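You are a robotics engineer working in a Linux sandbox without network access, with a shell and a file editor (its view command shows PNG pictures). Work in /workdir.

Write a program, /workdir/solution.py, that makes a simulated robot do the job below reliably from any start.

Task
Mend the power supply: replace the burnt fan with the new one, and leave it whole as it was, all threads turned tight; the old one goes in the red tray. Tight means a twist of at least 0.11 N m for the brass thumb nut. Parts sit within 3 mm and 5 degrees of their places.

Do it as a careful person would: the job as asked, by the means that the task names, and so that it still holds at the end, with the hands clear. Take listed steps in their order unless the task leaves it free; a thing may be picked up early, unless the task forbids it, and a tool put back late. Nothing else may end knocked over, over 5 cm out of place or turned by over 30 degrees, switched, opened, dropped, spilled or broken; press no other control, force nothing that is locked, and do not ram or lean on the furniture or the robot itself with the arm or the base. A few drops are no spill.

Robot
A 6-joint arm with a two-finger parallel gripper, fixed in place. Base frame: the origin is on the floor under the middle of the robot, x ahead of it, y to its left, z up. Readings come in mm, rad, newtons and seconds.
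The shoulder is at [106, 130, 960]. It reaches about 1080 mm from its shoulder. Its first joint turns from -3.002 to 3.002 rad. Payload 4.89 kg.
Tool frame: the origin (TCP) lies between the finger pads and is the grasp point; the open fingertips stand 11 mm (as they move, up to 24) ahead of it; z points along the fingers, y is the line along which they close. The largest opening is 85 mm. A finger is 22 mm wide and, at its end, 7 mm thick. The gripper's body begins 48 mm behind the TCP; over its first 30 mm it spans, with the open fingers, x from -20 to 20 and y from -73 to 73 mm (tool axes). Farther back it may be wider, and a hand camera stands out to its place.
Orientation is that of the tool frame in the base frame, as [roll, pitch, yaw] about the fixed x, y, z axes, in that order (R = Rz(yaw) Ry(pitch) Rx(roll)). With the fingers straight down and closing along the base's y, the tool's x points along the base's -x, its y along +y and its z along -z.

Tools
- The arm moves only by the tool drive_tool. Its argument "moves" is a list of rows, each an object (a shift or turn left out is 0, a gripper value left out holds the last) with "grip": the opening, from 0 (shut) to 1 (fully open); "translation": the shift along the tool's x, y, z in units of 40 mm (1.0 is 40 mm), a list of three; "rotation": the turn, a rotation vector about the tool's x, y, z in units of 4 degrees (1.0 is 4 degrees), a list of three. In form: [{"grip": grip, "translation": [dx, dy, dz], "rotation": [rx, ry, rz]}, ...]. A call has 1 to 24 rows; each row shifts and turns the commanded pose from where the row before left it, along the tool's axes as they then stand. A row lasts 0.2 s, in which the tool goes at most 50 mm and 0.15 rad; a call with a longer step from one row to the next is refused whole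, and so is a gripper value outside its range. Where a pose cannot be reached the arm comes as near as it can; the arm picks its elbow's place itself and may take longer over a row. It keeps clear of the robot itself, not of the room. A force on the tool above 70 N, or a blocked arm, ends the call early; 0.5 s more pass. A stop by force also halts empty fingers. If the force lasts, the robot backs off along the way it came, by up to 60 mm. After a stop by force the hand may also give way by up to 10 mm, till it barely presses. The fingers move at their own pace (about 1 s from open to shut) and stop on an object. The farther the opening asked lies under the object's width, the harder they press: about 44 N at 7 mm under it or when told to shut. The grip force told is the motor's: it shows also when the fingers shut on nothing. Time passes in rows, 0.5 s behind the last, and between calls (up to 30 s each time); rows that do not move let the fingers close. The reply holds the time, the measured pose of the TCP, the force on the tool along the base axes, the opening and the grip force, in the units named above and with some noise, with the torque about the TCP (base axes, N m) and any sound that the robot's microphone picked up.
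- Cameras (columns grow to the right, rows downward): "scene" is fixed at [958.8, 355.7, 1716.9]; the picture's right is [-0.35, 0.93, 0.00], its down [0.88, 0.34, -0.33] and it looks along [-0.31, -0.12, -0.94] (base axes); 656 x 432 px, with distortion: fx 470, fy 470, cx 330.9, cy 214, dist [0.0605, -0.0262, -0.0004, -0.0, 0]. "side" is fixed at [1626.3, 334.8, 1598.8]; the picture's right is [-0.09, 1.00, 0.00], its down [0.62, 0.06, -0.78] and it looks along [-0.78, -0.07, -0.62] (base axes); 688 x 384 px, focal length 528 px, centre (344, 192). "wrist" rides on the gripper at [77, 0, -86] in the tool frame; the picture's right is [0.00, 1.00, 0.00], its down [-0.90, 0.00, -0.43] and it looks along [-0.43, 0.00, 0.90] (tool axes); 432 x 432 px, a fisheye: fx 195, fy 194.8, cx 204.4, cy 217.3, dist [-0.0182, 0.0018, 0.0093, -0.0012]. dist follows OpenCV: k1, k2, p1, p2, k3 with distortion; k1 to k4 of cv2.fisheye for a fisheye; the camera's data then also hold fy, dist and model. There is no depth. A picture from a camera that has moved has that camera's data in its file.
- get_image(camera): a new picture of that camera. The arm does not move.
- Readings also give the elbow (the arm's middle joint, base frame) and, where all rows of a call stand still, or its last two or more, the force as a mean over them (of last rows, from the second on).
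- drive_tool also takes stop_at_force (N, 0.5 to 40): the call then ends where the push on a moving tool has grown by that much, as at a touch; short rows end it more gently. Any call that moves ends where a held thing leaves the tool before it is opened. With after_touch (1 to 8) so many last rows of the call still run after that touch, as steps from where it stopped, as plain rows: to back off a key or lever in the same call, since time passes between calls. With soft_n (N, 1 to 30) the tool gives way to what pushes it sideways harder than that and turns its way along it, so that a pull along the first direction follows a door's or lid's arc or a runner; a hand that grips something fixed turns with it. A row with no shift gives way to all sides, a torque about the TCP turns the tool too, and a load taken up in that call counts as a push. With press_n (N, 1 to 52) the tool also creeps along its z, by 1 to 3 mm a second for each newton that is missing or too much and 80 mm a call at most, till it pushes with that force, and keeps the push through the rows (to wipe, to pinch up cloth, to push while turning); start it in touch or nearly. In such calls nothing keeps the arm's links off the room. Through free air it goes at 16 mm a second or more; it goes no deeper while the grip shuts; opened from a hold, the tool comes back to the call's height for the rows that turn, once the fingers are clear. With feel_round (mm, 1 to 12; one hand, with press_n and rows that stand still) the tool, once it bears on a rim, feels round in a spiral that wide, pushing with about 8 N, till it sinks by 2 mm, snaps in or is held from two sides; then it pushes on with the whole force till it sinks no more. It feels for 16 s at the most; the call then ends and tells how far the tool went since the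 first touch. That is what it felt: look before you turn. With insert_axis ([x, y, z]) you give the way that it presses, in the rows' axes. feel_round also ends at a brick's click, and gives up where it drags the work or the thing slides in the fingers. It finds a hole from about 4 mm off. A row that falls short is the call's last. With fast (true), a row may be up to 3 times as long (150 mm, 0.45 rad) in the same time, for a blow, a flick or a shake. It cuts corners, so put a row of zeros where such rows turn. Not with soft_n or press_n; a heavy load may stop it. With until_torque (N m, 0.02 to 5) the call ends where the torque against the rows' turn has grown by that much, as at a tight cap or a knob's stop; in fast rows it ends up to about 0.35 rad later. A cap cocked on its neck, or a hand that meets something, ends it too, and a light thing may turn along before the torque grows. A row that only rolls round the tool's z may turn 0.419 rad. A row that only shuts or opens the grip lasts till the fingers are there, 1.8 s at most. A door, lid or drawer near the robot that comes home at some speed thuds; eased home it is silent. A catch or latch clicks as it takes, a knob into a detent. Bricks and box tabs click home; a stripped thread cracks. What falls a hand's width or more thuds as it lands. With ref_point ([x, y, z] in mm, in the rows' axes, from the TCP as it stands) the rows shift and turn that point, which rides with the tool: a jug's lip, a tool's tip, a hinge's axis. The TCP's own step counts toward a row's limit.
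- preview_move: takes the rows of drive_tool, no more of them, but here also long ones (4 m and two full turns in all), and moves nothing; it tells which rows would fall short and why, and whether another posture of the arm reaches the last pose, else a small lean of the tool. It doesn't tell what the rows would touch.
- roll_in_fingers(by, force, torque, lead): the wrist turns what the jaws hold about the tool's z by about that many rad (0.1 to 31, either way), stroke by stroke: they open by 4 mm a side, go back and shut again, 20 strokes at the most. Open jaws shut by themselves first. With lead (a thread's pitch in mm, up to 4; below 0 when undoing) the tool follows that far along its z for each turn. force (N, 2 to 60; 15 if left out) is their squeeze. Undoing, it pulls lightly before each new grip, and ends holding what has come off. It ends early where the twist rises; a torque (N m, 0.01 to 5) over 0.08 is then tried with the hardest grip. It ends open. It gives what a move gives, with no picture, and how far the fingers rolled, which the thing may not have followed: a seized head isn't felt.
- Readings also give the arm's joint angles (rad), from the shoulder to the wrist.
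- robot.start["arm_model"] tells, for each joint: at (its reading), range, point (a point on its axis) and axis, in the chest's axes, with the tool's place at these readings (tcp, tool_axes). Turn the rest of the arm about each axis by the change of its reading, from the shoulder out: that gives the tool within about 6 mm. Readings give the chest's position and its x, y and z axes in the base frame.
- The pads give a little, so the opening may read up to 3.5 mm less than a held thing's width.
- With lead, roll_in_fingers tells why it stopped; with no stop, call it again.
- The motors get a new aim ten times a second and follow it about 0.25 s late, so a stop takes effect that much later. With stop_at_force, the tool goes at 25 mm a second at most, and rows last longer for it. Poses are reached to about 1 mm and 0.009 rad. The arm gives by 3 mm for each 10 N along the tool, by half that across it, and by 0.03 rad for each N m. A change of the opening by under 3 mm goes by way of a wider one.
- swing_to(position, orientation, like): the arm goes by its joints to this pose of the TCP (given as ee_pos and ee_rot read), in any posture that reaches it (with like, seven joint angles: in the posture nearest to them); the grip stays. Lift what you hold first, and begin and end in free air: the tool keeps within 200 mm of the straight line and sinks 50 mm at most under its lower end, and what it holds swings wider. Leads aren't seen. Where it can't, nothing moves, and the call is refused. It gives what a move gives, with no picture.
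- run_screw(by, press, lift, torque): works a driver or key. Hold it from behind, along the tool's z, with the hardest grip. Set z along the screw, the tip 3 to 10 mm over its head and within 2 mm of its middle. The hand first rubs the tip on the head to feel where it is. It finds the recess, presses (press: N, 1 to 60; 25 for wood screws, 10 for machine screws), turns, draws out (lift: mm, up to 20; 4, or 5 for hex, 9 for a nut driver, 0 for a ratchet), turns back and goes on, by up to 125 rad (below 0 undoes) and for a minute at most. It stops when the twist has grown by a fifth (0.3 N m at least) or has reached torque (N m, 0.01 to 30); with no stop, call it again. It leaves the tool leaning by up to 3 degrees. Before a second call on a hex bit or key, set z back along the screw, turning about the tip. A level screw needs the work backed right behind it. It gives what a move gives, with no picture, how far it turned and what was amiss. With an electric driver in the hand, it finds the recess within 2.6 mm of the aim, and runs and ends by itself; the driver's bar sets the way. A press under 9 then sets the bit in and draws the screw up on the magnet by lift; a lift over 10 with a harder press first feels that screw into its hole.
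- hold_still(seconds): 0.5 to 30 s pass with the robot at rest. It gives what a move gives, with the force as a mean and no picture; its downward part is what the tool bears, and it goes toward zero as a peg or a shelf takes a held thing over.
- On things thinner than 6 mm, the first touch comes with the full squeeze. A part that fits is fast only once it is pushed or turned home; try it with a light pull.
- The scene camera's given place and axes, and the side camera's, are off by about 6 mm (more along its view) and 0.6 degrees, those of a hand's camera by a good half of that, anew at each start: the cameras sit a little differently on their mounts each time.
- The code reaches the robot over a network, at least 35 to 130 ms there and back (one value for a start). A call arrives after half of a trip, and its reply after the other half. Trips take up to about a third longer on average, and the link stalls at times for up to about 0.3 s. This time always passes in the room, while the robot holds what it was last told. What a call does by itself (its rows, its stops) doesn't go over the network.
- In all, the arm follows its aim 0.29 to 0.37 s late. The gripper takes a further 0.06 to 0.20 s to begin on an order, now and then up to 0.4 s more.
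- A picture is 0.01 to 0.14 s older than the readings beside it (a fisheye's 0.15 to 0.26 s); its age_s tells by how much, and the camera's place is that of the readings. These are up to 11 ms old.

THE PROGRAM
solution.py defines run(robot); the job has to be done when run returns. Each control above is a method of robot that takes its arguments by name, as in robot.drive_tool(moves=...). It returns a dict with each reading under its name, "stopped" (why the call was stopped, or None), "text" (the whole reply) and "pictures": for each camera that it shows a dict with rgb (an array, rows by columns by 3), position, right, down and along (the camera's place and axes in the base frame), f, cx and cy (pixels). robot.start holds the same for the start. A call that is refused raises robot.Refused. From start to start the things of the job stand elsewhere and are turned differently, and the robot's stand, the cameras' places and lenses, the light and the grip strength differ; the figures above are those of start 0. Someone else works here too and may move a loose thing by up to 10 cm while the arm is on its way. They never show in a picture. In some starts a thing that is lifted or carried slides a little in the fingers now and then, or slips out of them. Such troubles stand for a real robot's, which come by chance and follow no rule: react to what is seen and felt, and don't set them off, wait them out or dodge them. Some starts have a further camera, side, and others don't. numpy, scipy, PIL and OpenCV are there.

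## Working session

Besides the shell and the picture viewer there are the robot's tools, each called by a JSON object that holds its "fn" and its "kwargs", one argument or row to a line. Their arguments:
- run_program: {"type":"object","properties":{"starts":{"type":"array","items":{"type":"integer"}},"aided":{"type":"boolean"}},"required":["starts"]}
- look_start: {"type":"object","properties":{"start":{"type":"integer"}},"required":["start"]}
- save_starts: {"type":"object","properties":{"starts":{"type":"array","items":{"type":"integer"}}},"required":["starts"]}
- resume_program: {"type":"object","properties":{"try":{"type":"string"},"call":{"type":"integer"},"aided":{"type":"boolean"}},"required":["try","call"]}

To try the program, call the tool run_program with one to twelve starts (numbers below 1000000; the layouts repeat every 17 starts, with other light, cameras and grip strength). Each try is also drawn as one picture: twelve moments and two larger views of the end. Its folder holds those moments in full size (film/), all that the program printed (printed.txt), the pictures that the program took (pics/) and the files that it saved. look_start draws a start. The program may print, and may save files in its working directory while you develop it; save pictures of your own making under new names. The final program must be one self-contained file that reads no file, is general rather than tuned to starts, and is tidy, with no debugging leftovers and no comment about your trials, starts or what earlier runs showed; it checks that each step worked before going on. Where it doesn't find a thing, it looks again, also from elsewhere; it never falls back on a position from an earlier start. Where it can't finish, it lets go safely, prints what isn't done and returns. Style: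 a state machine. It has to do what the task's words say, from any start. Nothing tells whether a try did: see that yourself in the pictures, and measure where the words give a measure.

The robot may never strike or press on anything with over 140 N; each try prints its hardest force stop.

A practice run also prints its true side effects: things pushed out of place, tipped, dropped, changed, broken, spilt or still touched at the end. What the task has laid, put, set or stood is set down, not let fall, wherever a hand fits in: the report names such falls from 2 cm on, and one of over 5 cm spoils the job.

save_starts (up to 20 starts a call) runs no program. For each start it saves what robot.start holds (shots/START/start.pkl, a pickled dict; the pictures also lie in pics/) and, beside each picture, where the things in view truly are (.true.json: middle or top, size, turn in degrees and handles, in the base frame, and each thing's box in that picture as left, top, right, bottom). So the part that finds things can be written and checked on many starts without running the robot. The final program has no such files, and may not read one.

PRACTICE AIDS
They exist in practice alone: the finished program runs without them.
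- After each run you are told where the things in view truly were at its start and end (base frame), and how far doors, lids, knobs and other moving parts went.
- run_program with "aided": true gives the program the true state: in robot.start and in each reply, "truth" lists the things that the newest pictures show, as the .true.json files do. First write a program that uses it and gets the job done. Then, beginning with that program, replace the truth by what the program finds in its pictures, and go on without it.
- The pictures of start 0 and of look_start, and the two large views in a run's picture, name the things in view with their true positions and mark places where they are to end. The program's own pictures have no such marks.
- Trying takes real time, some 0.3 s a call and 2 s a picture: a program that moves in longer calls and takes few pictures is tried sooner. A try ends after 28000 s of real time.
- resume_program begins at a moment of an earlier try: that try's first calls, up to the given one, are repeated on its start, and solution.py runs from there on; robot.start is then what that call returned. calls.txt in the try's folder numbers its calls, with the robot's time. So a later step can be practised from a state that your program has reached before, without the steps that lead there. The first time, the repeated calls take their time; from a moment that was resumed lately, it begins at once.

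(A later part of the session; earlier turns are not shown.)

```bash
cd /workdir && cat dev/p1_head.py dev/p2_vision.py
```

```text
"""Replace the burnt fan of the power supply with the new one.

Lengths are in mm and angles in rad. The supply's frame has its origin in the middle of the fan
seat, on the lid, with x pointing away from the label and z up.
"""
from collections import Counter
from contextlib import suppress
from enum import Enum, auto
from functools import partial
from itertools import product

import cv2
import numpy as np
from scipy.optimize import least_squares
from scipy.spatial.transform import Rotation

UP = np.array([0.0, 0.0, 1.0])
QUARTER = np.pi / 2


# ---------------------------------------------------------------- geometry

def wrap(angle, period=2 * np.pi):
    return (angle + period / 2) % period - period / 2


def gap(a, b):
    """The distance between two poses, seen from above."""
    return np.linalg.norm((a.p - b.p)[:2])


def turn(vector):
    return Rotation.from_rotvec(vector).as_matrix()


def turn_between(start, end):
    """The rotation vector, in the axes of start, that leads to end."""
    return Rotation.from_matrix(start.T @ end).as_rotvec()


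def lean_and_roll(start, end):
    """The rotation vector (base axes) that brings start's z onto end's, and the turn about z that is then left."""
    axis = np.cross(start[:, 2], end[:, 2])
    lean = axis * np.arctan2(np.linalg.norm(axis), start[:, 2] @ end[:, 2]) / (np.linalg.norm(axis) + 1e-12)
    return lean, turn_between(turn(lean) @ start, end)[2]


class Pose:
    """A place p with axes R."""

    def __init__(self, p, R):
        self.p, self.R = np.array(p, float), R

    @staticmethod
    def level(p, yaw):
        return Pose(p, turn(yaw * UP))

    @staticmethod
    def downward(p, yaw, lean=0.0):
        """The tool with its fingers down and its camera towards yaw; lean tips the camera down."""
        return Pose(p, turn(yaw * UP) @ np.diag([1.0, -1.0, -1.0]) @ turn([0.0, -lean, 0.0]))

    @property
    def yaw(self):
        return np.arctan2(self.R[1, 0], self.R[0, 0])

    @property
    def tilt(self):
        return np.arccos(np.clip(self.R[2, 2], -1, 1))

    def at(self, points):
        return np.asarray(points, float) @ self.R.T + self.p

    def local(self, points):
        return (np.asarray(points, float) - self.p) @ self.R

    def inverse(self):
        return Pose(-self.R.T @ self.p, self.R.T)

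    def raised(self, height):
        return Pose(self.p + height * UP, self.R)

    def nudged(self, step):
        """Shifted by step[:3] and turned by step[3:], both in its own axes."""
        return Pose(self.at(step[:3]), self.R @ turn(step[3:]))

    def pitched(self, angle, depth):
        """Turned about its own y, through the point that lies depth under it."""
        R = self.R @ turn([0.0, angle, 0.0])
        return Pose(self.p + depth * (R[:, 2] - self.R[:, 2]), R)

    def facing(self, yaw, period=QUARTER):
        """Of the poses that a square part looks alike in, the one turned nearest to yaw."""
        return Pose(self.p, self.R @ turn(np.round(wrap(yaw - self.yaw) / period) * period * UP))

    def __matmul__(self, other):
        return Pose(self.at(other.p), self.R @ other.R)


# ---------------------------------------------------------------- pictures

# Mixes of a picture's red, green and blue.
RED, GREY, PURE_BLUE = (1.0, 0.0, 0.0), (0.3, 0.4, 0.3), (-1.0, 0.0, 1.0)
BLUENESS, YELLOWNESS, BROWNNESS = (-0.4, 0.0, 1.0), (1.0, 0.0, -0.7), (1.0, 0.0, -0.5)
PURE_RED = (0.25, -0.25, 0.0)   # faint, so that the shading inside the tray counts for less than its rim
YAW_STEP = 0.06


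def given_camera(picture):
    axes = np.array([picture["right"], picture["down"], picture["along"]]).T
    return Pose(picture["position"], Rotation.from_matrix(axes).as_matrix())


class View:
    """A picture with the pose of its camera and, for the hand camera, that of the tool."""

    def __init__(self, picture, camera, tool=None):
        self.data, self.camera, self.tool = picture, camera, tool
        self.rgb = picture["rgb"].astype(np.float32)

    def pixels(self, points):
        x, y, z = np.moveaxis(self.camera.local(points), -1, 0)
        k = self.data.get("dist", np.zeros(5))
        if self.data.get("model") == "fisheye":
            radius = np.hypot(x, y) + 1e-9
            angle = np.arctan2(radius, z)
            gain = angle * np.polyval([k[3], k[2], k[1], k[0], 1.0], angle ** 2) / radius
            x, y, seen = x * gain, y * gain, angle < 1.05
        else:
            x, y, ahead = x / np.maximum(z, 1.0), y / np.maximum(z, 1.0), z > 1.0
            r2 = x * x + y * y
            gain = np.polyval([k[4], k[1], k[0], 1.0], r2)
            x, y = (x * gain + 2 * k[2] * x * y + k[3] * (r2 + 2 * x * x),
                    y * gain + 2 * k[3] * x * y + k[2] * (r2 + 2 * y * y))
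            seen = ahead & (r2 < 1.5)
        f = self.data["f"]
        column, row = f * x + self.data["cx"], self.data.get("fy", f) * y + self.data["cy"]
        return np.where(seen, column, -9).astype(np.float32), np.where(seen, row, -9).astype(np.float32)

    def colours(self, points):
        """The colours at a two-dimensional array of points; black outside the picture."""
        return cv2.remap(self.rgb, *self.pixels(points), cv2.INTER_CUBIC)

    def plan(self, pose, reach, cell):
        """A top view of a pose's x-y plane."""
        steps = np.arange(-round(reach / cell), round(reach / cell) + 1) * cell
        x, y = np.meshgrid(steps, steps)
        return self.colours(pose.at(np.dstack([x, y, np.zeros_like(x)])))

    def tint(self, pose, reach):
        """The ratio of blue to red round a pose."""
        red, _, blue = self.plan(pose, reach, 1.0).mean(axis=(0, 1))
        return blue / (red + 1.0)


class Outline:
    """The edges of a flat face: points, normals towards the brighter side, and their groups.

    It looks alike after a turn by period, is searched for in cells of that size, its edges are
    traced within reach, and a match has to score least.
    """

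    def __init__(self, channel, period, least, cell=1.0, reach=1.6):
        self.channel, self.period, self.least, self.cell, self.reach = np.float32(channel), period, least, cell, reach
        self.points, self.normals, self.groups = np.zeros((0, 3)), np.zeros((0, 3)), np.zeros(0, int)

    def add(self, points, normals, group, z=0.0):
        self.points = np.vstack([self.points, np.c_[points, np.full(len(points), z)]])
        self.normals = np.vstack([self.normals, np.c_[normals, np.zeros(len(points))]])
        self.groups = np.r_[self.groups, np.full(len(points), group)]
        return self

    def circle(self, radius, sign, count, group, middles=((0, 0),), z=0.0, off_axes=0.0):
        angles = (np.arange(count) + 0.5) * 2 * np.pi / count
        outward = np.c_[np.cos(angles), np.sin(angles)]
        outward = outward[np.abs(radius * outward).min(axis=1) >= off_axes]
        for middle in middles:
            self.add(middle + radius * outward, sign * outward, group, z)
        return self

    def box(self, half_x, half_y, count, group):
        along = np.linspace(-0.8, 0.8, count)[:, None]
        for normal in AXES:
            self.add((normal + along * normal[::-1]) * (half_x, half_y), np.tile(-normal, (count, 1)), group)
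        return self


def guard_outline(depth):
    """The guard's frame, with its grille that far behind it."""
    outline = Outline(BLUENESS, QUARTER, 0.42).circle(2.4, 1, 16, 0, CORNERS).box(25, 25, 14, 1)
    for axis in AXES:
        for side in (axis[::-1], -axis[::-1]):
            outline.add(np.outer([9.2, 14.8, 20.0, 20.8], axis) + 1.5 * side, np.tile(-side, (4, 1)), 2, -depth)
    for group, (radius, sign) in enumerate([(7.8, -1), (10.7, 1), (13.4, -1), (16.2, 1), (18.8, -1)], 3):
        outline.circle(radius, sign, 4 * round(0.6 * radius), group, z=-depth, off_axes=2.5)
    return outline.circle(22.1, 1, 52, 8, off_axes=2.5)


AXES = np.array([(1, 0), (0, 1), (-1, 0), (0, -1)])
CORNERS = np.array([(20.0, 20.0), (-20.0, 20.0), (-20.0, -20.0), (20.0, -20.0)])
VENT_HOLES = [(4.81 * i, 4.81 * j) for i in range(-4, 5) for j in range(-4, 5) if i * i + j * j <= 17]

GUARD_FACE, GUARD_BACK = guard_outline(0.0), guard_outline(6.0)
GUARD_SHAPE = Outline(PURE_BLUE, QUARTER, 0.66, cell=3.0).box(25, 25, 10, 0)
NEW_FAN_FACE = (Outline(RED, QUARTER, 0.4).circle(2.4, 1, 24, 0, CORNERS)
                .circle(8.8, 1, 40, 1, z=-1.4).circle(10.9, -1, 24, 2, z=-1.4))
NEW_FAN_SHAPE = Outline(RED, QUARTER, 0.66, cell=2.0).box(25, 25, 10, 0).circle(8.5, 1, 30, 1)
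NEW_FAN_BACK = (Outline(RED, QUARTER, 0.55).circle(2.4, 1, 16, 0, CORNERS)
                .circle(22.3, 1, 52, 1, off_axes=2.5).circle(10.9, -1, 32, 2, z=-2.5, off_axes=2.5))
NEW_FAN_BACK_SHAPE = (Outline(RED, QUARTER, 0.66, cell=2.0).box(25, 25, 10, 0)
                      .circle(22, 1, 24, 1, off_axes=4).circle(10.5, -1, 20, 2))
NEW_FAN_EDGE = Outline(RED, np.pi, 0.86, cell=2.0).box(10, 25, 10, 0)
OLD_FAN_FACE = (Outline(BROWNNESS, QUARTER, 0.38).circle(2.4, 1, 12, 0, CORNERS)
                .circle(8.8, 1, 24, 1, z=-1.4).circle(22.3, 1, 60, 2))
NUT_FACE = Outline(YELLOWNESS, YAW_STEP, 0.55, reach=1.4).circle(2.0, 1, 24, 0).circle(7.5, -1, 40, 1)
VENT_FACE = Outline(GREY, QUARTER, 0.4, reach=1.1).circle(1.4, 1, 8, 0, VENT_HOLES)
LID_EDGE = Outline(GREY, np.pi, 0.55, cell=3.0, reach=3.5).box(73.9, 49.3, 30, 0)
TRAY_RIM = Outline(PURE_RED, np.pi, 0.38, cell=3.0, reach=4.0).box(50, 55, 30, 0)


def search(view, outline, guess, reach, count=1, any_yaw=True):
    """The scores and poses, in the plane of a guess and within reach of it, that match the outline best."""
    cell = outline.cell
    size, half = int(np.ceil(np.linalg.norm(outline.points, axis=1).max() / cell)) + 1, round(reach / cell)
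    image = cv2.GaussianBlur(view.plan(guess, (half + size) * cell, cell) @ outline.channel, (0, 0), 0.6)
    slopes = np.dstack([cv2.Sobel(image, cv2.CV_32F, *order) / 8 for order in ((1, 0), (0, 1))])
    slopes /= np.linalg.norm(slopes, axis=2, keepdims=True) + 2.0
    turns = round(outline.period / YAW_STEP) if any_yaw else 1
    yaws = (np.arange(turns) - turns // 2) * outline.period / turns
    scores = []
    for yaw in yaws:
        R = turn(yaw * UP)
        cells = np.round(outline.points @ R.T / cell).astype(int) + size
        template = np.zeros((2 * size + 1, 2 * size + 1, 2), np.float32)
        np.add.at(template, (cells[:, 1], cells[:, 0]), (outline.normals @ R.T)[:, :2])
        scores.append(cv2.matchTemplate(slopes, template, cv2.TM_CCORR) / len(cells))
    best, best_yaw = np.max(scores, axis=0), yaws[np.argmax(scores, axis=0)]
    best[np.hypot(*np.ogrid[-half:half + 1, -half:half + 1]) > half + 0.5] = -1.0
    found = []
    for _ in range(count):
        row, column = np.unravel_index(best.argmax(), best.shape)
        place = (column - half) * cell, (row - half) * cell, 0.0
        found.append((best[row, column], guess @ Pose.level(place, best_yaw[row, column])))
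        cv2.circle(best, (int(column), int(row)), size, -1.0, -1)
    return found


def best_first(found):
    return sorted(found, key=lambda hit: -hit[0])


def trace(view, pose, outline, reach):
    """Rays (camera axes) to the edges found beside the outline's points, and how clear they are."""
    offsets = np.linspace(-reach, reach, 25)
    lines = outline.points[:, None] + offsets[:, None] * outline.normals[:, None]
    half = 0.2 * outline.reach * outline.normals[:, None]
    rise = (view.colours(pose.at(lines + half)) - view.colours(pose.at(lines - half))) @ outline.channel
    peak = rise.argmax(axis=1)
    inside = (peak > 0) & (peak < len(offsets) - 1)
    peak = np.clip(peak, 1, len(offsets) - 2)
    before, top, after = (rise[np.arange(len(peak)), peak + k] for k in (-1, 0, 1))
    shift = np.clip(0.5 * (after - before) / np.maximum(2 * top - before - after, 1e-3), -1, 1)
    offset = offsets[peak] + shift * (offsets[1] - offsets[0])
    rays = view.camera.local(pose.at(outline.points + offset[:, None] * outline.normals))
    return rays, inside * np.clip((top - 1.5) / 4.0, 0, 1)


def misfit(camera, pose, outline, rays, clarity):
    """How far the rays miss the outline. Blur widens a group's edges alike, so that is left out."""
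    eye, directions = pose.local(camera.p), rays @ camera.R.T @ pose.R
    hits = eye - directions * ((eye[2] - outline.points[:, 2:]) / directions[:, 2:])
    errors = np.sum((hits - outline.points) * outline.normals, axis=1)
    weights = clarity * np.exp(-(errors / 0.8) ** 2) + 1e-9
    swell = np.bincount(outline.groups, errors * weights) / (np.bincount(outline.groups, weights) + 1e-9)
    return errors - np.clip(swell, -0.5, 0.5)[outline.groups]


# What a fit may change: shifts along x, y, z are 0, 1, 2 and turns about them 3, 4, 5.
HEIGHT, LEVEL, LEVEL_ANY_HEIGHT, IN_FINGERS, FREE = [2], [0, 1, 5], [0, 1, 2, 5], [0, 1, 2, 4, 5], [0, 1, 2, 3, 4, 5]


def fit(view, pose, outline, freedoms=LEVEL):
    """Refines a pose on the picture's edges. Gives it with the share of the outline that was seen."""
    spread = np.eye(6)[freedoms] * (1, 1, 1, 0.03, 0.03, 0.03)
    for reach in (1.3, 1.0, 0.7, 0.6):
        rays, clarity = trace(view, pose, outline, reach * outline.reach)

        def errors(step):
            missed = misfit(view.camera, pose.nudged(step @ spread), outline, rays, clarity)
            return np.r_[clarity * missed, 0.05 * step]

        solved = least_squares(errors, np.zeros(len(spread)), loss="cauchy", f_scale=0.2 * reach * outline.reach)
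        pose = pose.nudged(solved.x @ spread)
    close = np.abs(misfit(view.camera, pose, outline, rays, clarity)) < 0.25 * outline.reach
    return pose, float(np.mean(close & (clarity > 0.3)))


def match(view, outline, guesses, reach, freedoms=LEVEL, accept=lambda pose: True, any_yaw=True):
    """The pose of the outline within reach of one of the guesses, or None."""
    found = [hit for guess in guesses for hit in search(view, outline, guess, reach, 2, any_yaw)]
    for score, pose in best_first(found):
        if score > outline.least and accept(pose):
            pose, share = fit(view, pose, outline, freedoms)
            return pose if share > 0.3 else None
    return None


def calibrate(views, poses, outline, mount):
    """The hand camera's pose on the tool, from several views of one level face that stands still.

    Gives it with the face's pose and the typical miss.
    """
    traces = [trace(view, pose, outline, 0.6 * outline.reach) for view, pose in zip(views, poses)]
    weights = [clarity for _, clarity in traces]

    def unpack(unknowns):
        return (mount.nudged(unknowns[:6] * (1, 1, 1, 0.002, 0.002, 0.002)),
                Pose.level(poses[0].p + unknowns[6:9], poses[0].yaw + 0.03 * unknowns[9]))

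    def misses(unknowns):
        camera, face = unpack(unknowns)
        return [misfit(view.tool @ camera, face, outline, *traced) for view, traced in zip(views, traces)]

    def errors(unknowns):
        return np.concatenate([w * m for w, m in zip(weights, misses(unknowns))] + [0.3 * unknowns[:6]])

    unknowns = np.zeros(10)
    for _ in range(4):
        unknowns = least_squares(errors, unknowns).x
        weights = [clarity / np.hypot(1, m / 0.3) for (_, clarity), m in zip(traces, misses(unknowns))]
    return (*unpack(unknowns), float(np.median(np.abs(np.concatenate(misses(unknowns))))))
```

```bash
cd /workdir && cat dev/p3_arm.py dev/p4_bench.py
```

```text
# ---------------------------------------------------------------- the arm

WRIST_HEIGHT = 242.0    # from the TCP back to the wrist's axes
BUMP = 8.0              # N; more than this on a free way means that something was met


class Setback(Exception):
    """A step did not work; it may be tried again after a new look."""


class Slipped(Setback):
    """What was held has left the fingers."""


def finger_reach(opening):
    """How far the fingertips stand ahead of the TCP at this opening."""
    return np.interp(opening, (0, 24, 38, 50, 60, 72, 85), (24.1, 23.9, 22.7, 20.8, 18.9, 15.6, 11.0))


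class Arm:
    """The robot's controls in terms of poses in the base frame."""

    def __init__(self, robot):
        self.robot, self.reading = robot, robot.start
        self.model = robot.start["arm_model"]
        self.chest = Pose(robot.start["chest position"], np.array(robot.start["chest axes"]).T)
        self.mount = self.tool.inverse() @ given_camera(robot.start["pictures"]["wrist"])
        self.calibrated = False

    @property
    def tool(self):
        return Pose(self.reading["ee_pos"], Rotation.from_euler("xyz", self.reading["ee_rot"]).as_matrix())

    @property
    def width(self):
        return self.reading["width"]

    @property
    def roll(self):
        return self.reading["joint angles"][-1]

    def call(self, control, **arguments):
        """Runs a control and gives why it stopped early, or an empty string."""
        try:
            self.reading = getattr(self.robot, control)(**arguments)
        except self.robot.Refused as refusal:
            raise Setback(f"{control} was refused: {refusal}") from refusal
        stopped = self.reading["stopped"] or ""
        if "left the tool" in stopped:
            raise Slipped("the part slipped out of the fingers")
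        if "passed its limit" in stopped or "blocked" in stopped:
            raise Setback("the arm met something")
        return stopped

    def drive(self, rows, **options):
        for first in range(0, len(rows), 24):
            stopped = self.call("drive_tool", moves=rows[first:first + 24], **options)
            if stopped:
                return stopped
        return ""

    @staticmethod
    def row(shift=np.zeros(3), rotation=np.zeros(3)):
        return {"translation": (np.asarray(shift) / 40).tolist(), "rotation": (np.degrees(rotation) / 4).tolist()}

    def forward(self, angles):
        pose = Pose(self.model["tcp"], np.array(self.model["tool_axes"]).T)
        for angle, zero, point, axis in reversed(list(zip(angles, *(self.model[k] for k in ("at", "point", "axis"))))):
            R = turn((angle - zero) * np.array(axis))
            pose = Pose(R @ (pose.p - point) + point, R @ pose.R)
        return self.chest @ pose

    def posture(self, target):
        """The joint angles that come nearest to target, with the elbow a little bent and the wrist within range."""
        angles, swing = np.array(self.reading["joint angles"]), self.swing(target)
        angles[0] += swing
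        angles[-1] = wrap(angles[-1] + swing + lean_and_roll(self.tool.R, target.R)[1])
        low, high = (np.array(self.model["range"]) + (0.12, -0.12)).T
        low[3] += 0.12
        moving = high > low

        def errors(values):
            angles[moving] = values
            pose = self.forward(angles)
            return np.r_[pose.p - target.p, 300 * turn_between(pose.R, target.R)]

        start = np.clip(angles, low + 0.01, high - 0.01)[moving]
        angles[moving] = least_squares(errors, start, bounds=(low[moving], high[moving]), max_nfev=40).x
        return angles

    def reaches(self, target):
        pose = self.forward(self.posture(target))
        return np.linalg.norm(pose.p - target.p) < 1 and np.linalg.norm(turn_between(pose.R, target.R)) < 0.003

    def within_reach(self, target):
        """The target, leaned outward as far as the arm needs to get there."""
        bearing = self.bearing(target.p)
        for lean in np.arange(0, 0.65, 0.05):
            leaned = Pose(target.p, turn(lean * np.array([np.sin(bearing), -np.cos(bearing), 0])) @ target.R)
            if self.reaches(leaned):
                return leaned
        raise Setback("the place is out of reach")

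    def can_reach(self, point):
        return 350 < np.linalg.norm((point - self.chest.at(self.model["point"][0]))[:2]) < 1030

    def bearing(self, point):
        """The direction from the arm's first axis to a point."""
        x, y, _ = point - self.chest.at(self.model["point"][0])
        return np.arctan2(y, x)

    def swing(self, target):
        """About how far the first joint turns on the way to target."""
        return wrap(self.bearing(target.p) - self.bearing(self.tool.p))

    def move(self, target, stride=25.0, **options):
        """Goes straight to target, stride mm a row, rolling the way that the wrist's range allows."""
        start = self.tool
        lean, roll = lean_and_roll(start.R, target.R)
        allowed = self.posture(target)[-1] - self.roll - self.swing(target)
        roll = allowed + wrap(roll - allowed)
        count = int(np.ceil(max(np.linalg.norm(target.p - start.p) / stride,
                                np.hypot(roll, np.linalg.norm(lean)) / 0.13, 1)))
        path = [Pose(start.p + share * (target.p - start.p), turn(share * lean) @ start.R @ turn(share * roll * UP))
                for share in np.linspace(0, 1, count + 1)]
        return self.drive([self.row(a.local(b.p), turn_between(a.R, b.R)) for a, b in zip(path, path[1:])], **options)

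    def approach(self, target, stride=5.0):
        """Goes slowly to target, where nothing should be in the way."""
        if self.move(target, stride, stop_at_force=BUMP):
            raise Setback("something was in the way")

    def shift(self, step, stride, **options):
        """Shifts the commanded pose by a step in base axes, so that its small offsets are kept."""
        count = max(1, int(np.ceil(np.linalg.norm(step) / stride)))
        return self.drive([self.row(step @ self.tool.R / count)] * count, **options)

    def twist(self, angle):
        """Turns the hand about its own axis; above 0 is the way that tightens."""
        count = int(np.ceil(abs(angle) / 0.25))
        self.drive([self.row(rotation=angle / count * UP) for _ in range(count)])

    def wind_back(self, angle):
        """Turns the hand back, if need be, so that the wrist has room for a twist by angle."""
        self.twist(min(0.0, self.model["range"][-1][1] - 0.2 - angle - self.roll))

    def lower(self, depth, stride=1.0, force=3.0):
        """Sinks by depth at the most, and tells whether something was touched on the way."""
        return bool(self.shift(-depth * UP, stride, stop_at_force=force))

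    def bear(self, force, give):
        """Creeps down till the hand presses with that force; for a force below 0, up till it pulls.

        Tells whether it came to that before the hand had gone by give.
        """
        start, step = self.tool.p[2], 0.0
        for _ in range(24):
            self.drive([self.row(step * UP)] + [self.row()] * 3)
            if self.reading["mean force"][2] / force > 1:
                return True
            if abs(self.tool.p[2] - start) > give:
                break
            step = 0.8 * np.sign(force)
        return False

    def settle(self, target, point, within=0.3):
        """Brings a point of the tool frame exactly under or over its place at target.

        The big joints move in coarse steps, so the last millimetre is made by leaning the wrist.
        """
        for attempt in range(14):
            if np.linalg.norm(self.reading["ft_force"]) > BUMP:
                raise Setback("the hand bears on something")
            tool = self.tool
            miss, twist = target.at(point) - tool.at(point), turn_between(tool.R, target.R)
            aside = np.linalg.norm(miss[:2])
            if aside > 1.3 or abs(miss[2]) > 1.2 or np.linalg.norm(twist[:2]) > 0.016:
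                self.drive([self.row(0.8 * (target.p - tool.p) @ tool.R, 0.8 * twist)])
            elif aside > within + 0.02 * attempt or abs(twist[2]) > 0.005:
                x, y, _ = 0.8 * miss @ tool.R
                lever = WRIST_HEIGHT + point[2]
                rotation = np.array([-y / lever, x / lever, 0.7 * twist[2]])
                self.drive([self.row(np.cross(rotation, WRIST_HEIGHT * UP), rotation)])
            else:
                return

    def grip(self, opening):
        self.drive([{"grip": min(opening / 85, 1.0)}])

    def look(self):
        self.drive([self.row()])
        tool = self.tool
        return View(self.robot.get_image(camera="wrist")["pictures"]["wrist"], tool @ self.mount, tool)

    def overview(self):
        picture = self.robot.get_image(camera="scene")["pictures"]["scene"]
        return View(picture, given_camera(picture))


# ---------------------------------------------------------------- the things on the bench

BENCH_GUESS = 750.0     # for the first look only; the height is measured from then on
STUD_HEIGHT = 35.0      # over the lid
CLEAR_HEIGHT = 80.0     # of the TCP over the lid, where the hand and what it holds pass over everything
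FAR_LOOK = 150.0        # of the TCP over the lid, for a look round
SEAT_ON_LID = Pose.level((34.5, 0.0, 0.0), 0.0)


# The steps from lying flat to lying propped up on something: lifted, and tilted about a level axis.
PROPPED = [(0, 0, lift, tilt * np.cos(way), tilt * np.sin(way), 0) for lift in (0, 6, 12, 18)
           for tilt, count in ((0, 1), (0.22, 6), (0.45, 12)) for way in np.arange(count) * 2 * np.pi / count]


class Side:
    """A side of a thing: its outlines from near and from afar, its tints, and its quarter turns from the top."""

    def __init__(self, face, shape, tints=(0, np.inf), quarters=0):
        self.face, self.shape, self.tints, self.quarters = face, shape, tints, quarters


BLUE, BLUISH, NOT_BLUE, BRASS = (1.3, np.inf), (1.1, np.inf), (0, 1.3), (0, 0.75)
OLD_FAN_SIDES = [Side(OLD_FAN_FACE, OLD_FAN_FACE, NOT_BLUE)]
NEW_FAN_SIDES = [Side(NEW_FAN_FACE, NEW_FAN_SHAPE, BLUE), Side(NEW_FAN_EDGE, NEW_FAN_EDGE, NOT_BLUE, 1),
                 Side(NEW_FAN_BACK, NEW_FAN_BACK_SHAPE, NOT_BLUE, 2)]
GUARD_SIDES = [Side(GUARD_FACE, GUARD_SHAPE, BLUISH), Side(GUARD_BACK, None, BLUISH, 2)]
NUT_SIDES = [Side(NUT_FACE, NUT_FACE, BRASS)]


class Thing:
    """Something to be found: its size, the sides that it is known by (the top first), and its top's pose."""

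    def __init__(self, name, size, sides):
        self.name, self.sides, self.face = name, sides, sides[0].face
        self.length, self.width, self.height = size
        self.top = None
        self.known = False      # whether it lies at top, or was only last seen there

    def extra_height(self, side):
        """How much taller it stands with that side up."""
        return side.quarters % 2 * (self.width - self.height)

    def top_from(self, side, pose):
        """The top's pose when that side is at this pose."""
        extra = self.extra_height(side)
        return pose.pitched(side.quarters * QUARTER, (self.height + extra) / 2) @ Pose.level(-extra / 2 * UP, 0.0)


class Part(Thing):
    """A thing of the supply: how deep it is gripped, where its top belongs, and where it may wait."""

    def __init__(self, name, size, sides, bite, home=None, spot=None):
        super().__init__(name, size, sides)
        self.bite, self.home, self.spot = bite, home, spot
        self.is_nut = sides is NUT_SIDES

    @property
    def lowest(self):
        """The height of its lowest corner."""
        corners = product((-self.width / 2, self.width / 2), (-self.width / 2, self.width / 2), (0, -self.height))
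        return self.top.at(list(corners))[:, 2].min()


def inside(box, points):
    """How far points lie inside the ground plan of a box; below 0 outside."""
    top, half_x, half_y = box
    return np.min((half_x, half_y) - np.abs(top.local(points)[..., :2]), axis=-1)


class Bench:
    """Where the things are, and the ways to find them."""

    def __init__(self, arm):
        self.arm, self.vantage = arm, arm.tool
        self.supply = Thing("power supply", (150, 100, 48), [Side(LID_EDGE, LID_EDGE)])
        self.tray = Thing("red tray", (100, 110, 22), [Side(TRAY_RIM, TRAY_RIM)])
        self.old_fan = Part("burnt fan", (50, 50, 20), OLD_FAN_SIDES, 15, (0, 0, 20))
        self.new_fan = Part("new fan", (50, 50, 20), NEW_FAN_SIDES, 15, (0, 0, 20), (-85, 0, 28))
        self.guard = Part("fan guard", (50, 50, 8), GUARD_SIDES, 6.5, (0, 0, 28), (-83, 0, 8))
        self.nuts = [Part(f"{name} thumb nut", (15, 15, 12), NUT_SIDES, 8.5) for name in ("outer", "inner")]
        self.parts = [self.old_fan, self.new_fan, self.guard, *self.nuts]
        self.stack = [self.old_fan, self.guard, *self.nuts]     # what is on the studs, from the lid up

    @property
    def seat(self):
        return self.supply.top @ SEAT_ON_LID

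    @property
    def level(self):
        return self.supply.top.p[2] - self.supply.height if self.supply.top else BENCH_GUESS

    def over_lid(self, height):
        return self.level + self.supply.height + height

    def on_supply(self, point):
        """The pose, square to the supply, at a point of the supply's frame."""
        return self.seat @ Pose.level(point, 0.0)

    def is_over(self, thing, point, margin=0.0):
        return thing.known and inside((thing.top, thing.length / 2, thing.width / 2), point) > -margin

    def boxes(self, but):
        """What stands on the bench, as the poses and half sizes of upright boxes' tops."""
        boxes = [(thing.top, thing.length / 2, thing.width / 2)
                 for thing in (self.supply, *self.parts) if thing.known and thing is not but]
        boxes += [(self.on_supply((*nut.home[:2], STUD_HEIGHT)), 2, 2) for nut in self.nuts
                  if nut.home and but not in self.stack]
        if self.tray.known:
            for x, y in AXES:
                wall = self.tray.top @ Pose.level((47 * x, 52 * y, 0), 0.0)
                boxes.append((wall, 3 if x else 50, 3 if y else 55))
        return boxes

    def room(self, points, part):
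        """How far points keep from what stands beside a part, up to 3 mm; 0 if they touch what it lies on."""
        rooms = [3.0 * (points[:, 2].min() > self.level + 0.5)]
        for box in self.boxes(part):
            room = np.maximum(-inside(box, points), points[:, 2] - box[0].p[2]).min()
            rooms.append(room if box[0].p[2] > part.lowest + 1 else 3.0 * (room > 0.5))
        return min(rooms)

    def note(self, thing, top):
        """Records where a thing lies. What lies on the supply goes along with it."""
        if thing is self.supply:
            for part in self.parts:
                if part.known and self.is_over(thing, part.top.p):
                    part.top = top @ thing.top.inverse() @ part.top
        thing.top, thing.known = top, True

    # ---- moving about

    def rise(self):
        height = self.over_lid(CLEAR_HEIGHT) - self.arm.tool.p[2]
        if height > 2 and self.arm.shift(height * UP, 5, stop_at_force=BUMP):
            raise Setback("the hand was held back on its way up")

    def travel(self, target):
        """Goes up, across and gently down to target."""
        self.rise()
        height = max(self.over_lid(CLEAR_HEIGHT), target.p[2], min(self.arm.tool.p[2], self.over_lid(FAR_LOOK)))
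        above = self.arm.within_reach(Pose((*target.p[:2], height), target.R))
        self.arm.move(above)
        if gap(self.arm.tool, above) > 10 or np.linalg.norm(turn_between(self.arm.tool.R, above.R)) > 0.1:
            raise Setback("the arm did not get there")
        if height > target.p[2] + 2:
            self.arm.approach(target)

    def good_yaw(self, point):
        """The hand's yaw for work at a point: with the camera towards the label, or towards the robot."""
        return np.pi + (self.seat.yaw if self.is_over(self.supply, point) else self.arm.bearing(point))

    def look_down(self, point, height=CLEAR_HEIGHT, aside=0.0):
        """Looks at a point from straight above if the arm reaches so far; what is held does not hide it then."""
        arm = self.arm
        yaw = arm.bearing(point) + np.pi + aside if aside else self.good_yaw(point)
        tool_above = Pose.downward((*point[:2], self.over_lid(height)), yaw)
        camera_above = tool_above @ Pose.level((-arm.mount.p[0], 0, 0), 0.0)
        self.travel(camera_above if arm.reaches(camera_above) else arm.within_reach(tool_above))
        return arm.look()

    def overview(self, aside=0.0):
        """The scene camera's view, with the arm out of the way, and the point in its middle."""
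        swung = Pose.level((0, 0, 0), aside / 3) @ self.vantage
        if np.linalg.norm(swung.p - self.arm.tool.p) > 10:
            self.travel(swung)
        view = self.arm.overview()
        along = view.camera.R[:, 2]
        return view, view.camera.p + along * (self.level - view.camera.p[2]) / along[2]

    # ---- finding

    def supports(self, thing):
        """The boxes that a thing may have come to lie on."""
        bench = (Pose.level((0, 0, self.level), 0.0), np.inf, np.inf)
        return [bench] + [box for box in self.boxes(thing) if thing in self.parts and min(box[1:]) > 20]

    def may_be(self, view, thing, side, pose):
        """Whether a match has the side's tint, and is not in line with another part of the thing's kind."""
        ray = pose.p - view.camera.p
        for other in self.parts if thing in self.parts else ():
            if other is not thing and other.known and other.height == thing.height:
                if np.linalg.norm(pose.p + ray * (other.top.p[2] - pose.p[2]) / ray[2] - other.top.p) < 9:
                    return False
        return side.tints[0] <= view.tint(pose, 4) < side.tints[1]

    def sightings(self, thing, view, middle, reach=700):
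        """Where a wide view shows what may be the thing, as poses that its top would have if it stood upright."""
        found, supports = [], self.supports(thing)
        for support, side in product(supports, [side for side in thing.sides if side.shape]):
            height, extra = support[0].p[2], thing.extra_height(side)
            guess = Pose.level((*middle[:2], height + thing.height + extra), thing.top.yaw if thing.top else 0.0)
            for score, pose in search(view, side.shape, guess, reach, 4):
                under = max(box[0].p[2] for box in supports if inside(box, pose.p) > 0)
                if score > side.shape.least and under == height and self.may_be(view, thing, side, pose):
                    found.append((score - 0.1 * bool(side.quarters), pose.raised(-extra)))
        return [top for _, top in best_first(found) if self.arm.can_reach(top.p)][:3]

    def guesses(self, thing, aside):
        """Where it is known to stand, then what is seen round there, then round what the scene camera shows."""
        def seen_round(rough):
            return self.sightings(thing, self.look_down(rough.p, FAR_LOOK, aside), rough.p, 200)

        if thing.known:
            yield thing.top
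        if thing.top:
            yield from seen_round(thing.top)
        for top in self.sightings(thing, *self.overview(aside)):
            yield from seen_round(top)

    def find(self, thing):
        """Looks at a thing from above, and for it if it is not there. Gives the view that showed it."""
        for aside in (0.0, 1.2, -1.2):
            for guess in self.guesses(thing, aside):
                view = self.look_down(guess.p, FAR_LOOK if thing is self.supply else CLEAR_HEIGHT, aside)
                astray = guess is not thing.top and thing in self.parts and not thing.is_nut
                if (self.recognise_astray if astray else self.recognise)(view, thing, guess, 30):
                    return view
        raise Setback(f"the {thing.name} was not found")

    def recognise(self, view, thing, guess, reach):
        """Notes a thing that stands upright within reach of a guess, and tells whether it does."""
        freedoms = LEVEL if self.arm.calibrated else LEVEL_ANY_HEIGHT
        top = match(view, thing.face, [guess], reach, freedoms, partial(self.may_be, view, thing, thing.sides[0]))
        if top:
            self.note(thing, top)
        return bool(top)

    def recognise_astray(self, view, part, guess, reach):
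        """The same for a part that may have fallen, and lie propped up or on any side."""
        found = []
        for side in part.sides:
            flat = guess.raised(part.extra_height(side))
            for guesses, freedoms in (([flat], LEVEL), ([flat.nudged(step) for step in PROPPED], FREE)):
                pose = match(view, side.face, guesses, reach, freedoms, partial(self.may_be, view, part, side))
                if pose:
                    pose, share = fit(view, pose, side.face, freedoms)
                    doubt = 0.02 * len(freedoms) + 0.3 * (side.quarters == 1)
                    found.append((share - doubt, part.top_from(side, pose)))
        if not found:
            return False
        top = best_first(found)[0][1]
        if abs(top.tilt - QUARTER) < 0.5:   # on edge: the face that the supply cannot hide has the sticker, or not
            inner, outer = sorted((top, top.pitched(np.pi, part.height / 2)), key=partial(gap, self.supply.top))
            top = outer if self.has_sticker(outer) else inner
        self.note(part, top)
        return True

    def has_sticker(self, face):
        """Looks at an upright face from its front, with the hand turned to it as far as the wrist allows."""
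        front = face.at(125 * UP)
        x, y, _ = face.p - front
        aside = np.clip(wrap(np.arctan2(y, x) - self.arm.bearing(front)), -2.7, 2.7)
        return self.look_down(front, aside=aside).tint(face, 4) > BLUE[0]

    def locate_seat(self):
        """Measures the seat by what lies on it. Tells whether that is as it should be."""
        squares = [part for part in self.stack if not part.is_nut]
        face, height = (squares[-1].face, squares[-1].home[2]) if squares else (VENT_FACE, 0.0)
        for attempt, aside in enumerate((0.0, 0.0, 1.0, -1.0)):
            if attempt == 1:
                self.find(self.supply)
            view = self.look_down(self.seat.p, aside=aside)
            top = match(view, face, [self.seat.raised(height)], 40)
            if top and gap(top, self.seat) < 13 and abs(wrap(top.yaw - self.seat.yaw)) < 0.15:
                self.note(self.supply, top.raised(-height) @ SEAT_ON_LID.inverse())
                for part in self.stack:
                    self.note(part, self.on_supply(part.home))
                return True
        return False

    def locate_stack(self):
        if not self.locate_seat():
            raise Setback("the fan seat does not look as it should")
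```

```bash
cd /workdir && cat dev/p5_hand.py
```

```text
# ---------------------------------------------------------------- handling the parts

SPARE_OPENING = 12.0    # how much wider than a part the fingers open
STROKE = 1.25           # how far a nut is turned in one grip, at its start and at its end
MOST_LEAN = 0.83        # of the hand when it takes a part or stands it down

# Angles about the closing line between the hand and a part; 0 is square on its top.
PITCHES = [0.0] + [sign * np.radians(angle) for angle in (9, 18, 27, 36, *range(45, 181, 15)) for sign in (1, -1)]


def hand_points(opening):
    """Points of the tool frame on the outside of the fingers, their links and the camera."""
    points = [(77 + x, y, -86 + z) for x in (-20, 20) for y in (-20, 20) for z in (-20, 20)]
    for back in range(0, 71, 5):
        thickness, half_width = (np.interp(back, (0, 25, 40, 55, 70), sizes)
                                 for sizes in ((7, 9, 18, 31, 40), (11, 11, 14, 20, 22)))
        points += [(x, side * (opening / 2 + y), finger_reach(opening) - back) for side in (1, -1)
                   for x in np.linspace(-half_width, half_width, 7) for y in (-SPARE_OPENING / 2, 0, thickness)]
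    return np.array(points)


def grasp_on(part, side, pitch, offset):
    """The tool's pose on a part with the camera to one of its sides, and the fingers as deep as its bite."""
    over_middle = np.clip(2 * np.cos(pitch), -1, 1) * (part.height / 2 - part.bite + 11 * abs(np.sin(pitch)))
    tips = Pose.downward((offset, 0, over_middle - part.height / 2), 0.0, pitch)
    return part.top @ Pose.level((0, 0, 0), side) @ tips @ Pose.level((0, 0, -finger_reach(part.width)), 0.0)


class Hand:
    """Takes, carries and fits one part at a time."""

    def __init__(self, arm, bench):
        self.arm, self.bench = arm, bench
        self.part = None    # what is held
        self.hold = None    # its top in the tool frame
        self.misses = []    # the hand's axes in the grasps that were tried in vain

    @property
    def foot(self):
        return self.hold.at((0, 0, -self.part.height))

    @property
    def pitch(self):
        return np.arctan2(-self.hold.R[0, 2], -self.hold.R[2, 2])

    def foot_height(self):
        return self.arm.tool.at(self.foot)[2] - self.bench.over_lid(0.0)

    def is_askew(self):
        """Whether the part is held so that it cannot be fitted."""
        return abs(self.pitch) > 0.1 or abs(self.hold.p[0]) > (1.2 if self.part.is_nut else 12)

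    def plan_grasp(self, part):
        """The best grasp: roomy, square, centred, with little roll of the wrist, and unlike those that failed."""
        arm, bench = self.arm, self.bench
        liked, points, options = bench.good_yaw(part.top.p), hand_points(part.width + SPARE_OPENING), []
        sides = np.arange(24) * np.pi / 12 if part.is_nut else np.arange(4) * QUARTER
        for side, pitch, offset in product(sides, [0.0] if part in bench.stack else PITCHES, (0, 3, -3, 6, -6)):
            grasp = grasp_on(part, side, pitch, offset)
            if np.pi - grasp.tilt < MOST_LEAN:
                room = bench.room(grasp.at(points), part)
                worth = 4 * room - abs(offset) - abs(wrap(grasp.yaw - liked)) - 40 * abs(pitch)
                for miss in self.misses:
                    _, same_line, same_way = np.diag(miss.T @ grasp.R)
                    worth -= 12 * (abs(same_line) > 0.9) + 6 * (same_way > 0.97)
                if room > 0:
                    options.append((worth, grasp))
        for _, grasp in best_first(options):
            if arm.reaches(grasp) and arm.reaches(grasp.raised(bench.over_lid(CLEAR_HEIGHT) - grasp.p[2])):
                self.misses.append(grasp.R)
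                return grasp
        raise Setback(f"the hand cannot get at the {part.name}")

    def grasp(self, part):
        """Looks where a part lies and shuts the fingers on it."""
        arm, bench = self.arm, self.bench
        if part in bench.stack:
            bench.locate_stack()
        elif not (part.known and part.top.tilt > 1):    # the hand itself has just stood it so
            bench.find(part)
        part.known = False
        grasp = self.plan_grasp(part)
        arm.grip(part.width + SPARE_OPENING)
        bench.travel(grasp.raised(3))
        arm.move(grasp)
        arm.settle(grasp, 15 * UP, 0.3 if part.is_nut else 0.8)
        arm.grip(0)
        if abs(arm.width - part.width) > 2.5:
            arm.grip(part.width + SPARE_OPENING)
            raise Setback(f"the fingers did not get the {part.name}")
        self.misses.clear()
        x, _, z = part.top.R[:, 2] @ grasp.R
        self.part = part
        self.hold = Pose.downward(arm.tool.local(part.top.p) * (1, 0, 1), 0.0).pitched(np.arctan2(x, -z), 0)

    def forget(self):
        """Records that the fingers are empty."""
        if self.part:
            self.part.top = Pose.level((self.arm.tool @ self.hold).p, self.arm.tool.yaw)
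        self.part = None

    def check(self):
        """Checks that the part is still held, and notes it if it has slid. Gives the view."""
        part, view = self.part, self.arm.look()
        if self.arm.width < part.width - 4:
            raise Slipped(f"the {part.name} is no longer in the fingers")
        reach, freedoms, blur = (0, HEIGHT, 2.0) if part.is_nut else (12, IN_FINGERS, 1.0)
        guesses = [(view.tool @ self.hold).raised(height) for height in np.arange(-part.bite, 6)]
        top = abs(self.pitch) < 0.3 and match(view, part.face, guesses, reach, freedoms, any_yaw=False)
        if top and np.linalg.norm(view.tool.local(top.p) - self.hold.p) > blur:
            self.hold = view.tool.inverse() @ top
        return view

    def lift(self):
        self.bench.rise()
        self.check()

    def tool_for(self, top):
        """The tool's pose that brings the part's top there, with the camera on that pose's -x side."""
        return top @ Pose.level((0, 0, 0), np.pi) @ self.hold.inverse()

    def stance(self, top):
        """The pose that the part can be stood down in, at the place of an upright one with its top there.

        A part that is held from its side or from behind is stood on its edge or on its back, to be taken anew.
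        On its edge it faces across the arm, which can then lean to both of its faces.
        """
        part = self.part
        quarters = np.sign(self.pitch) * np.ceil((abs(self.pitch) - MOST_LEAN) / QUARTER)
        if quarters % 2:
            top = Pose.level(top.p, self.arm.bearing(top.p) + QUARTER).facing(top.yaw, np.pi)
        return top.pitched(quarters * QUARTER, part.height / 2).raised(quarters % 2 * (part.width - part.height) / 2)

    def carry_over(self, top):
        """Carries the part over the place where its top is to be. Gives the view from there."""
        target = self.tool_for(top)
        target.p[2] = self.bench.over_lid(CLEAR_HEIGHT)
        self.bench.travel(self.arm.within_reach(target))
        return self.check()

    def set_down(self, top):
        """Stands the part, which is over that place, with its top there."""
        arm, part, square = self.arm, self.part, self.tool_for(top)
        target = arm.within_reach(square)
        target.p += top.p - target.at(self.hold.p)
        dip = 0.7 * part.width * np.linalg.norm(turn_between(square.R, target.R))
        arm.approach(target.raised(13 + dip))
        if not arm.lower(24 + dip):
            raise Setback(f"the {part.name} found nothing to stand on")
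        self.release(top)

    def release(self, top):
        part = self.part
        self.arm.grip(part.width + SPARE_OPENING - 3)
        self.part = None
        self.bench.note(part, top)
        self.bench.rise()

    def put_over_studs(self):
        """Lowers the part, which is over its home, till the studs are in its holes."""
        arm, part = self.arm, self.part
        home = self.bench.on_supply(part.home)
        target = self.tool_for(home.raised(STUD_HEIGHT + 2.5 + part.height - part.home[2]))
        arm.approach(target)
        arm.settle(target, self.foot)
        goes_on = self.catches_thread if part.is_nut else self.slides_on
        if not goes_on():
            arm.bear(2, 5)
            arm.drive([arm.row()] * 24, press_n=8, feel_round=3)
            if not goes_on():
                raise Setback(f"the {part.name} did not go on")

    def slides_on(self):
        """Lowers a fan or the guard, and tells whether it sinks past the tops of the studs."""
        self.arm.bear(6, self.foot_height() - STUD_HEIGHT + 5)
        return self.foot_height() < STUD_HEIGHT - 4

    def catches_thread(self):
        """Presses a nut on its stud, gives it a first turn, and tells whether it then stands a light pull."""
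        arm = self.arm
        if not arm.bear(3, 9):
            return False
        arm.wind_back(STROKE)
        arm.twist(STROKE)
        return arm.bear(-2, 1.8)

    def push_home(self):
        """Slides the part down the studs and lets go."""
        arm, part = self.arm, self.part

        def rest():
            return self.foot_height() + part.height - part.home[2]

        for force in (6, 12):
            arm.lower(rest() - 1, 1.5, force)
            if arm.bear(force, 6) and rest() < 1.5:
                break
        else:
            self.check()
            if abs(rest()) > 2.5:
                raise Setback(f"the {part.name} did not come home")
        self.release(self.bench.on_supply(part.home))

    def open_round(self, nut, lift):
        """Opens the fingers round a nut that stands lift over its home, with their tips clear of the guard."""
        arm = self.arm
        if arm.width < nut.width + 5:
            arm.grip(nut.width + 9)
        height = self.bench.over_lid(nut.home[2] + lift) + finger_reach(nut.width) - nut.bite + 1
        arm.shift((height - arm.tool.p[2]) * UP, 2.0)

    def try_nut(self, nut, aim):
        """Turns the nut between the open fingers on in small steps, up to a twist. Gives the twist it bore.

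        The hand bears down meanwhile, so that the light supply does not turn along.
        """
        arm, twists = self.arm, [0.0] * 3
        arm.wind_back(STROKE)
        arm.grip(0)
        if arm.width > nut.width - 3:
            arm.shift(-3 * UP, 1.0)
            while np.mean(twists[-3:]) < aim and len(twists) < 25:
                arm.twist(0.05)
                twists.append(arm.reading["wrist_torque"][2])
            arm.shift(3 * UP, 1.0)
        arm.grip(nut.width + SPARE_OPENING)
        twist = np.mean(twists[-3:])
        return twist if twist >= aim else np.mean(twists[-8:])
```

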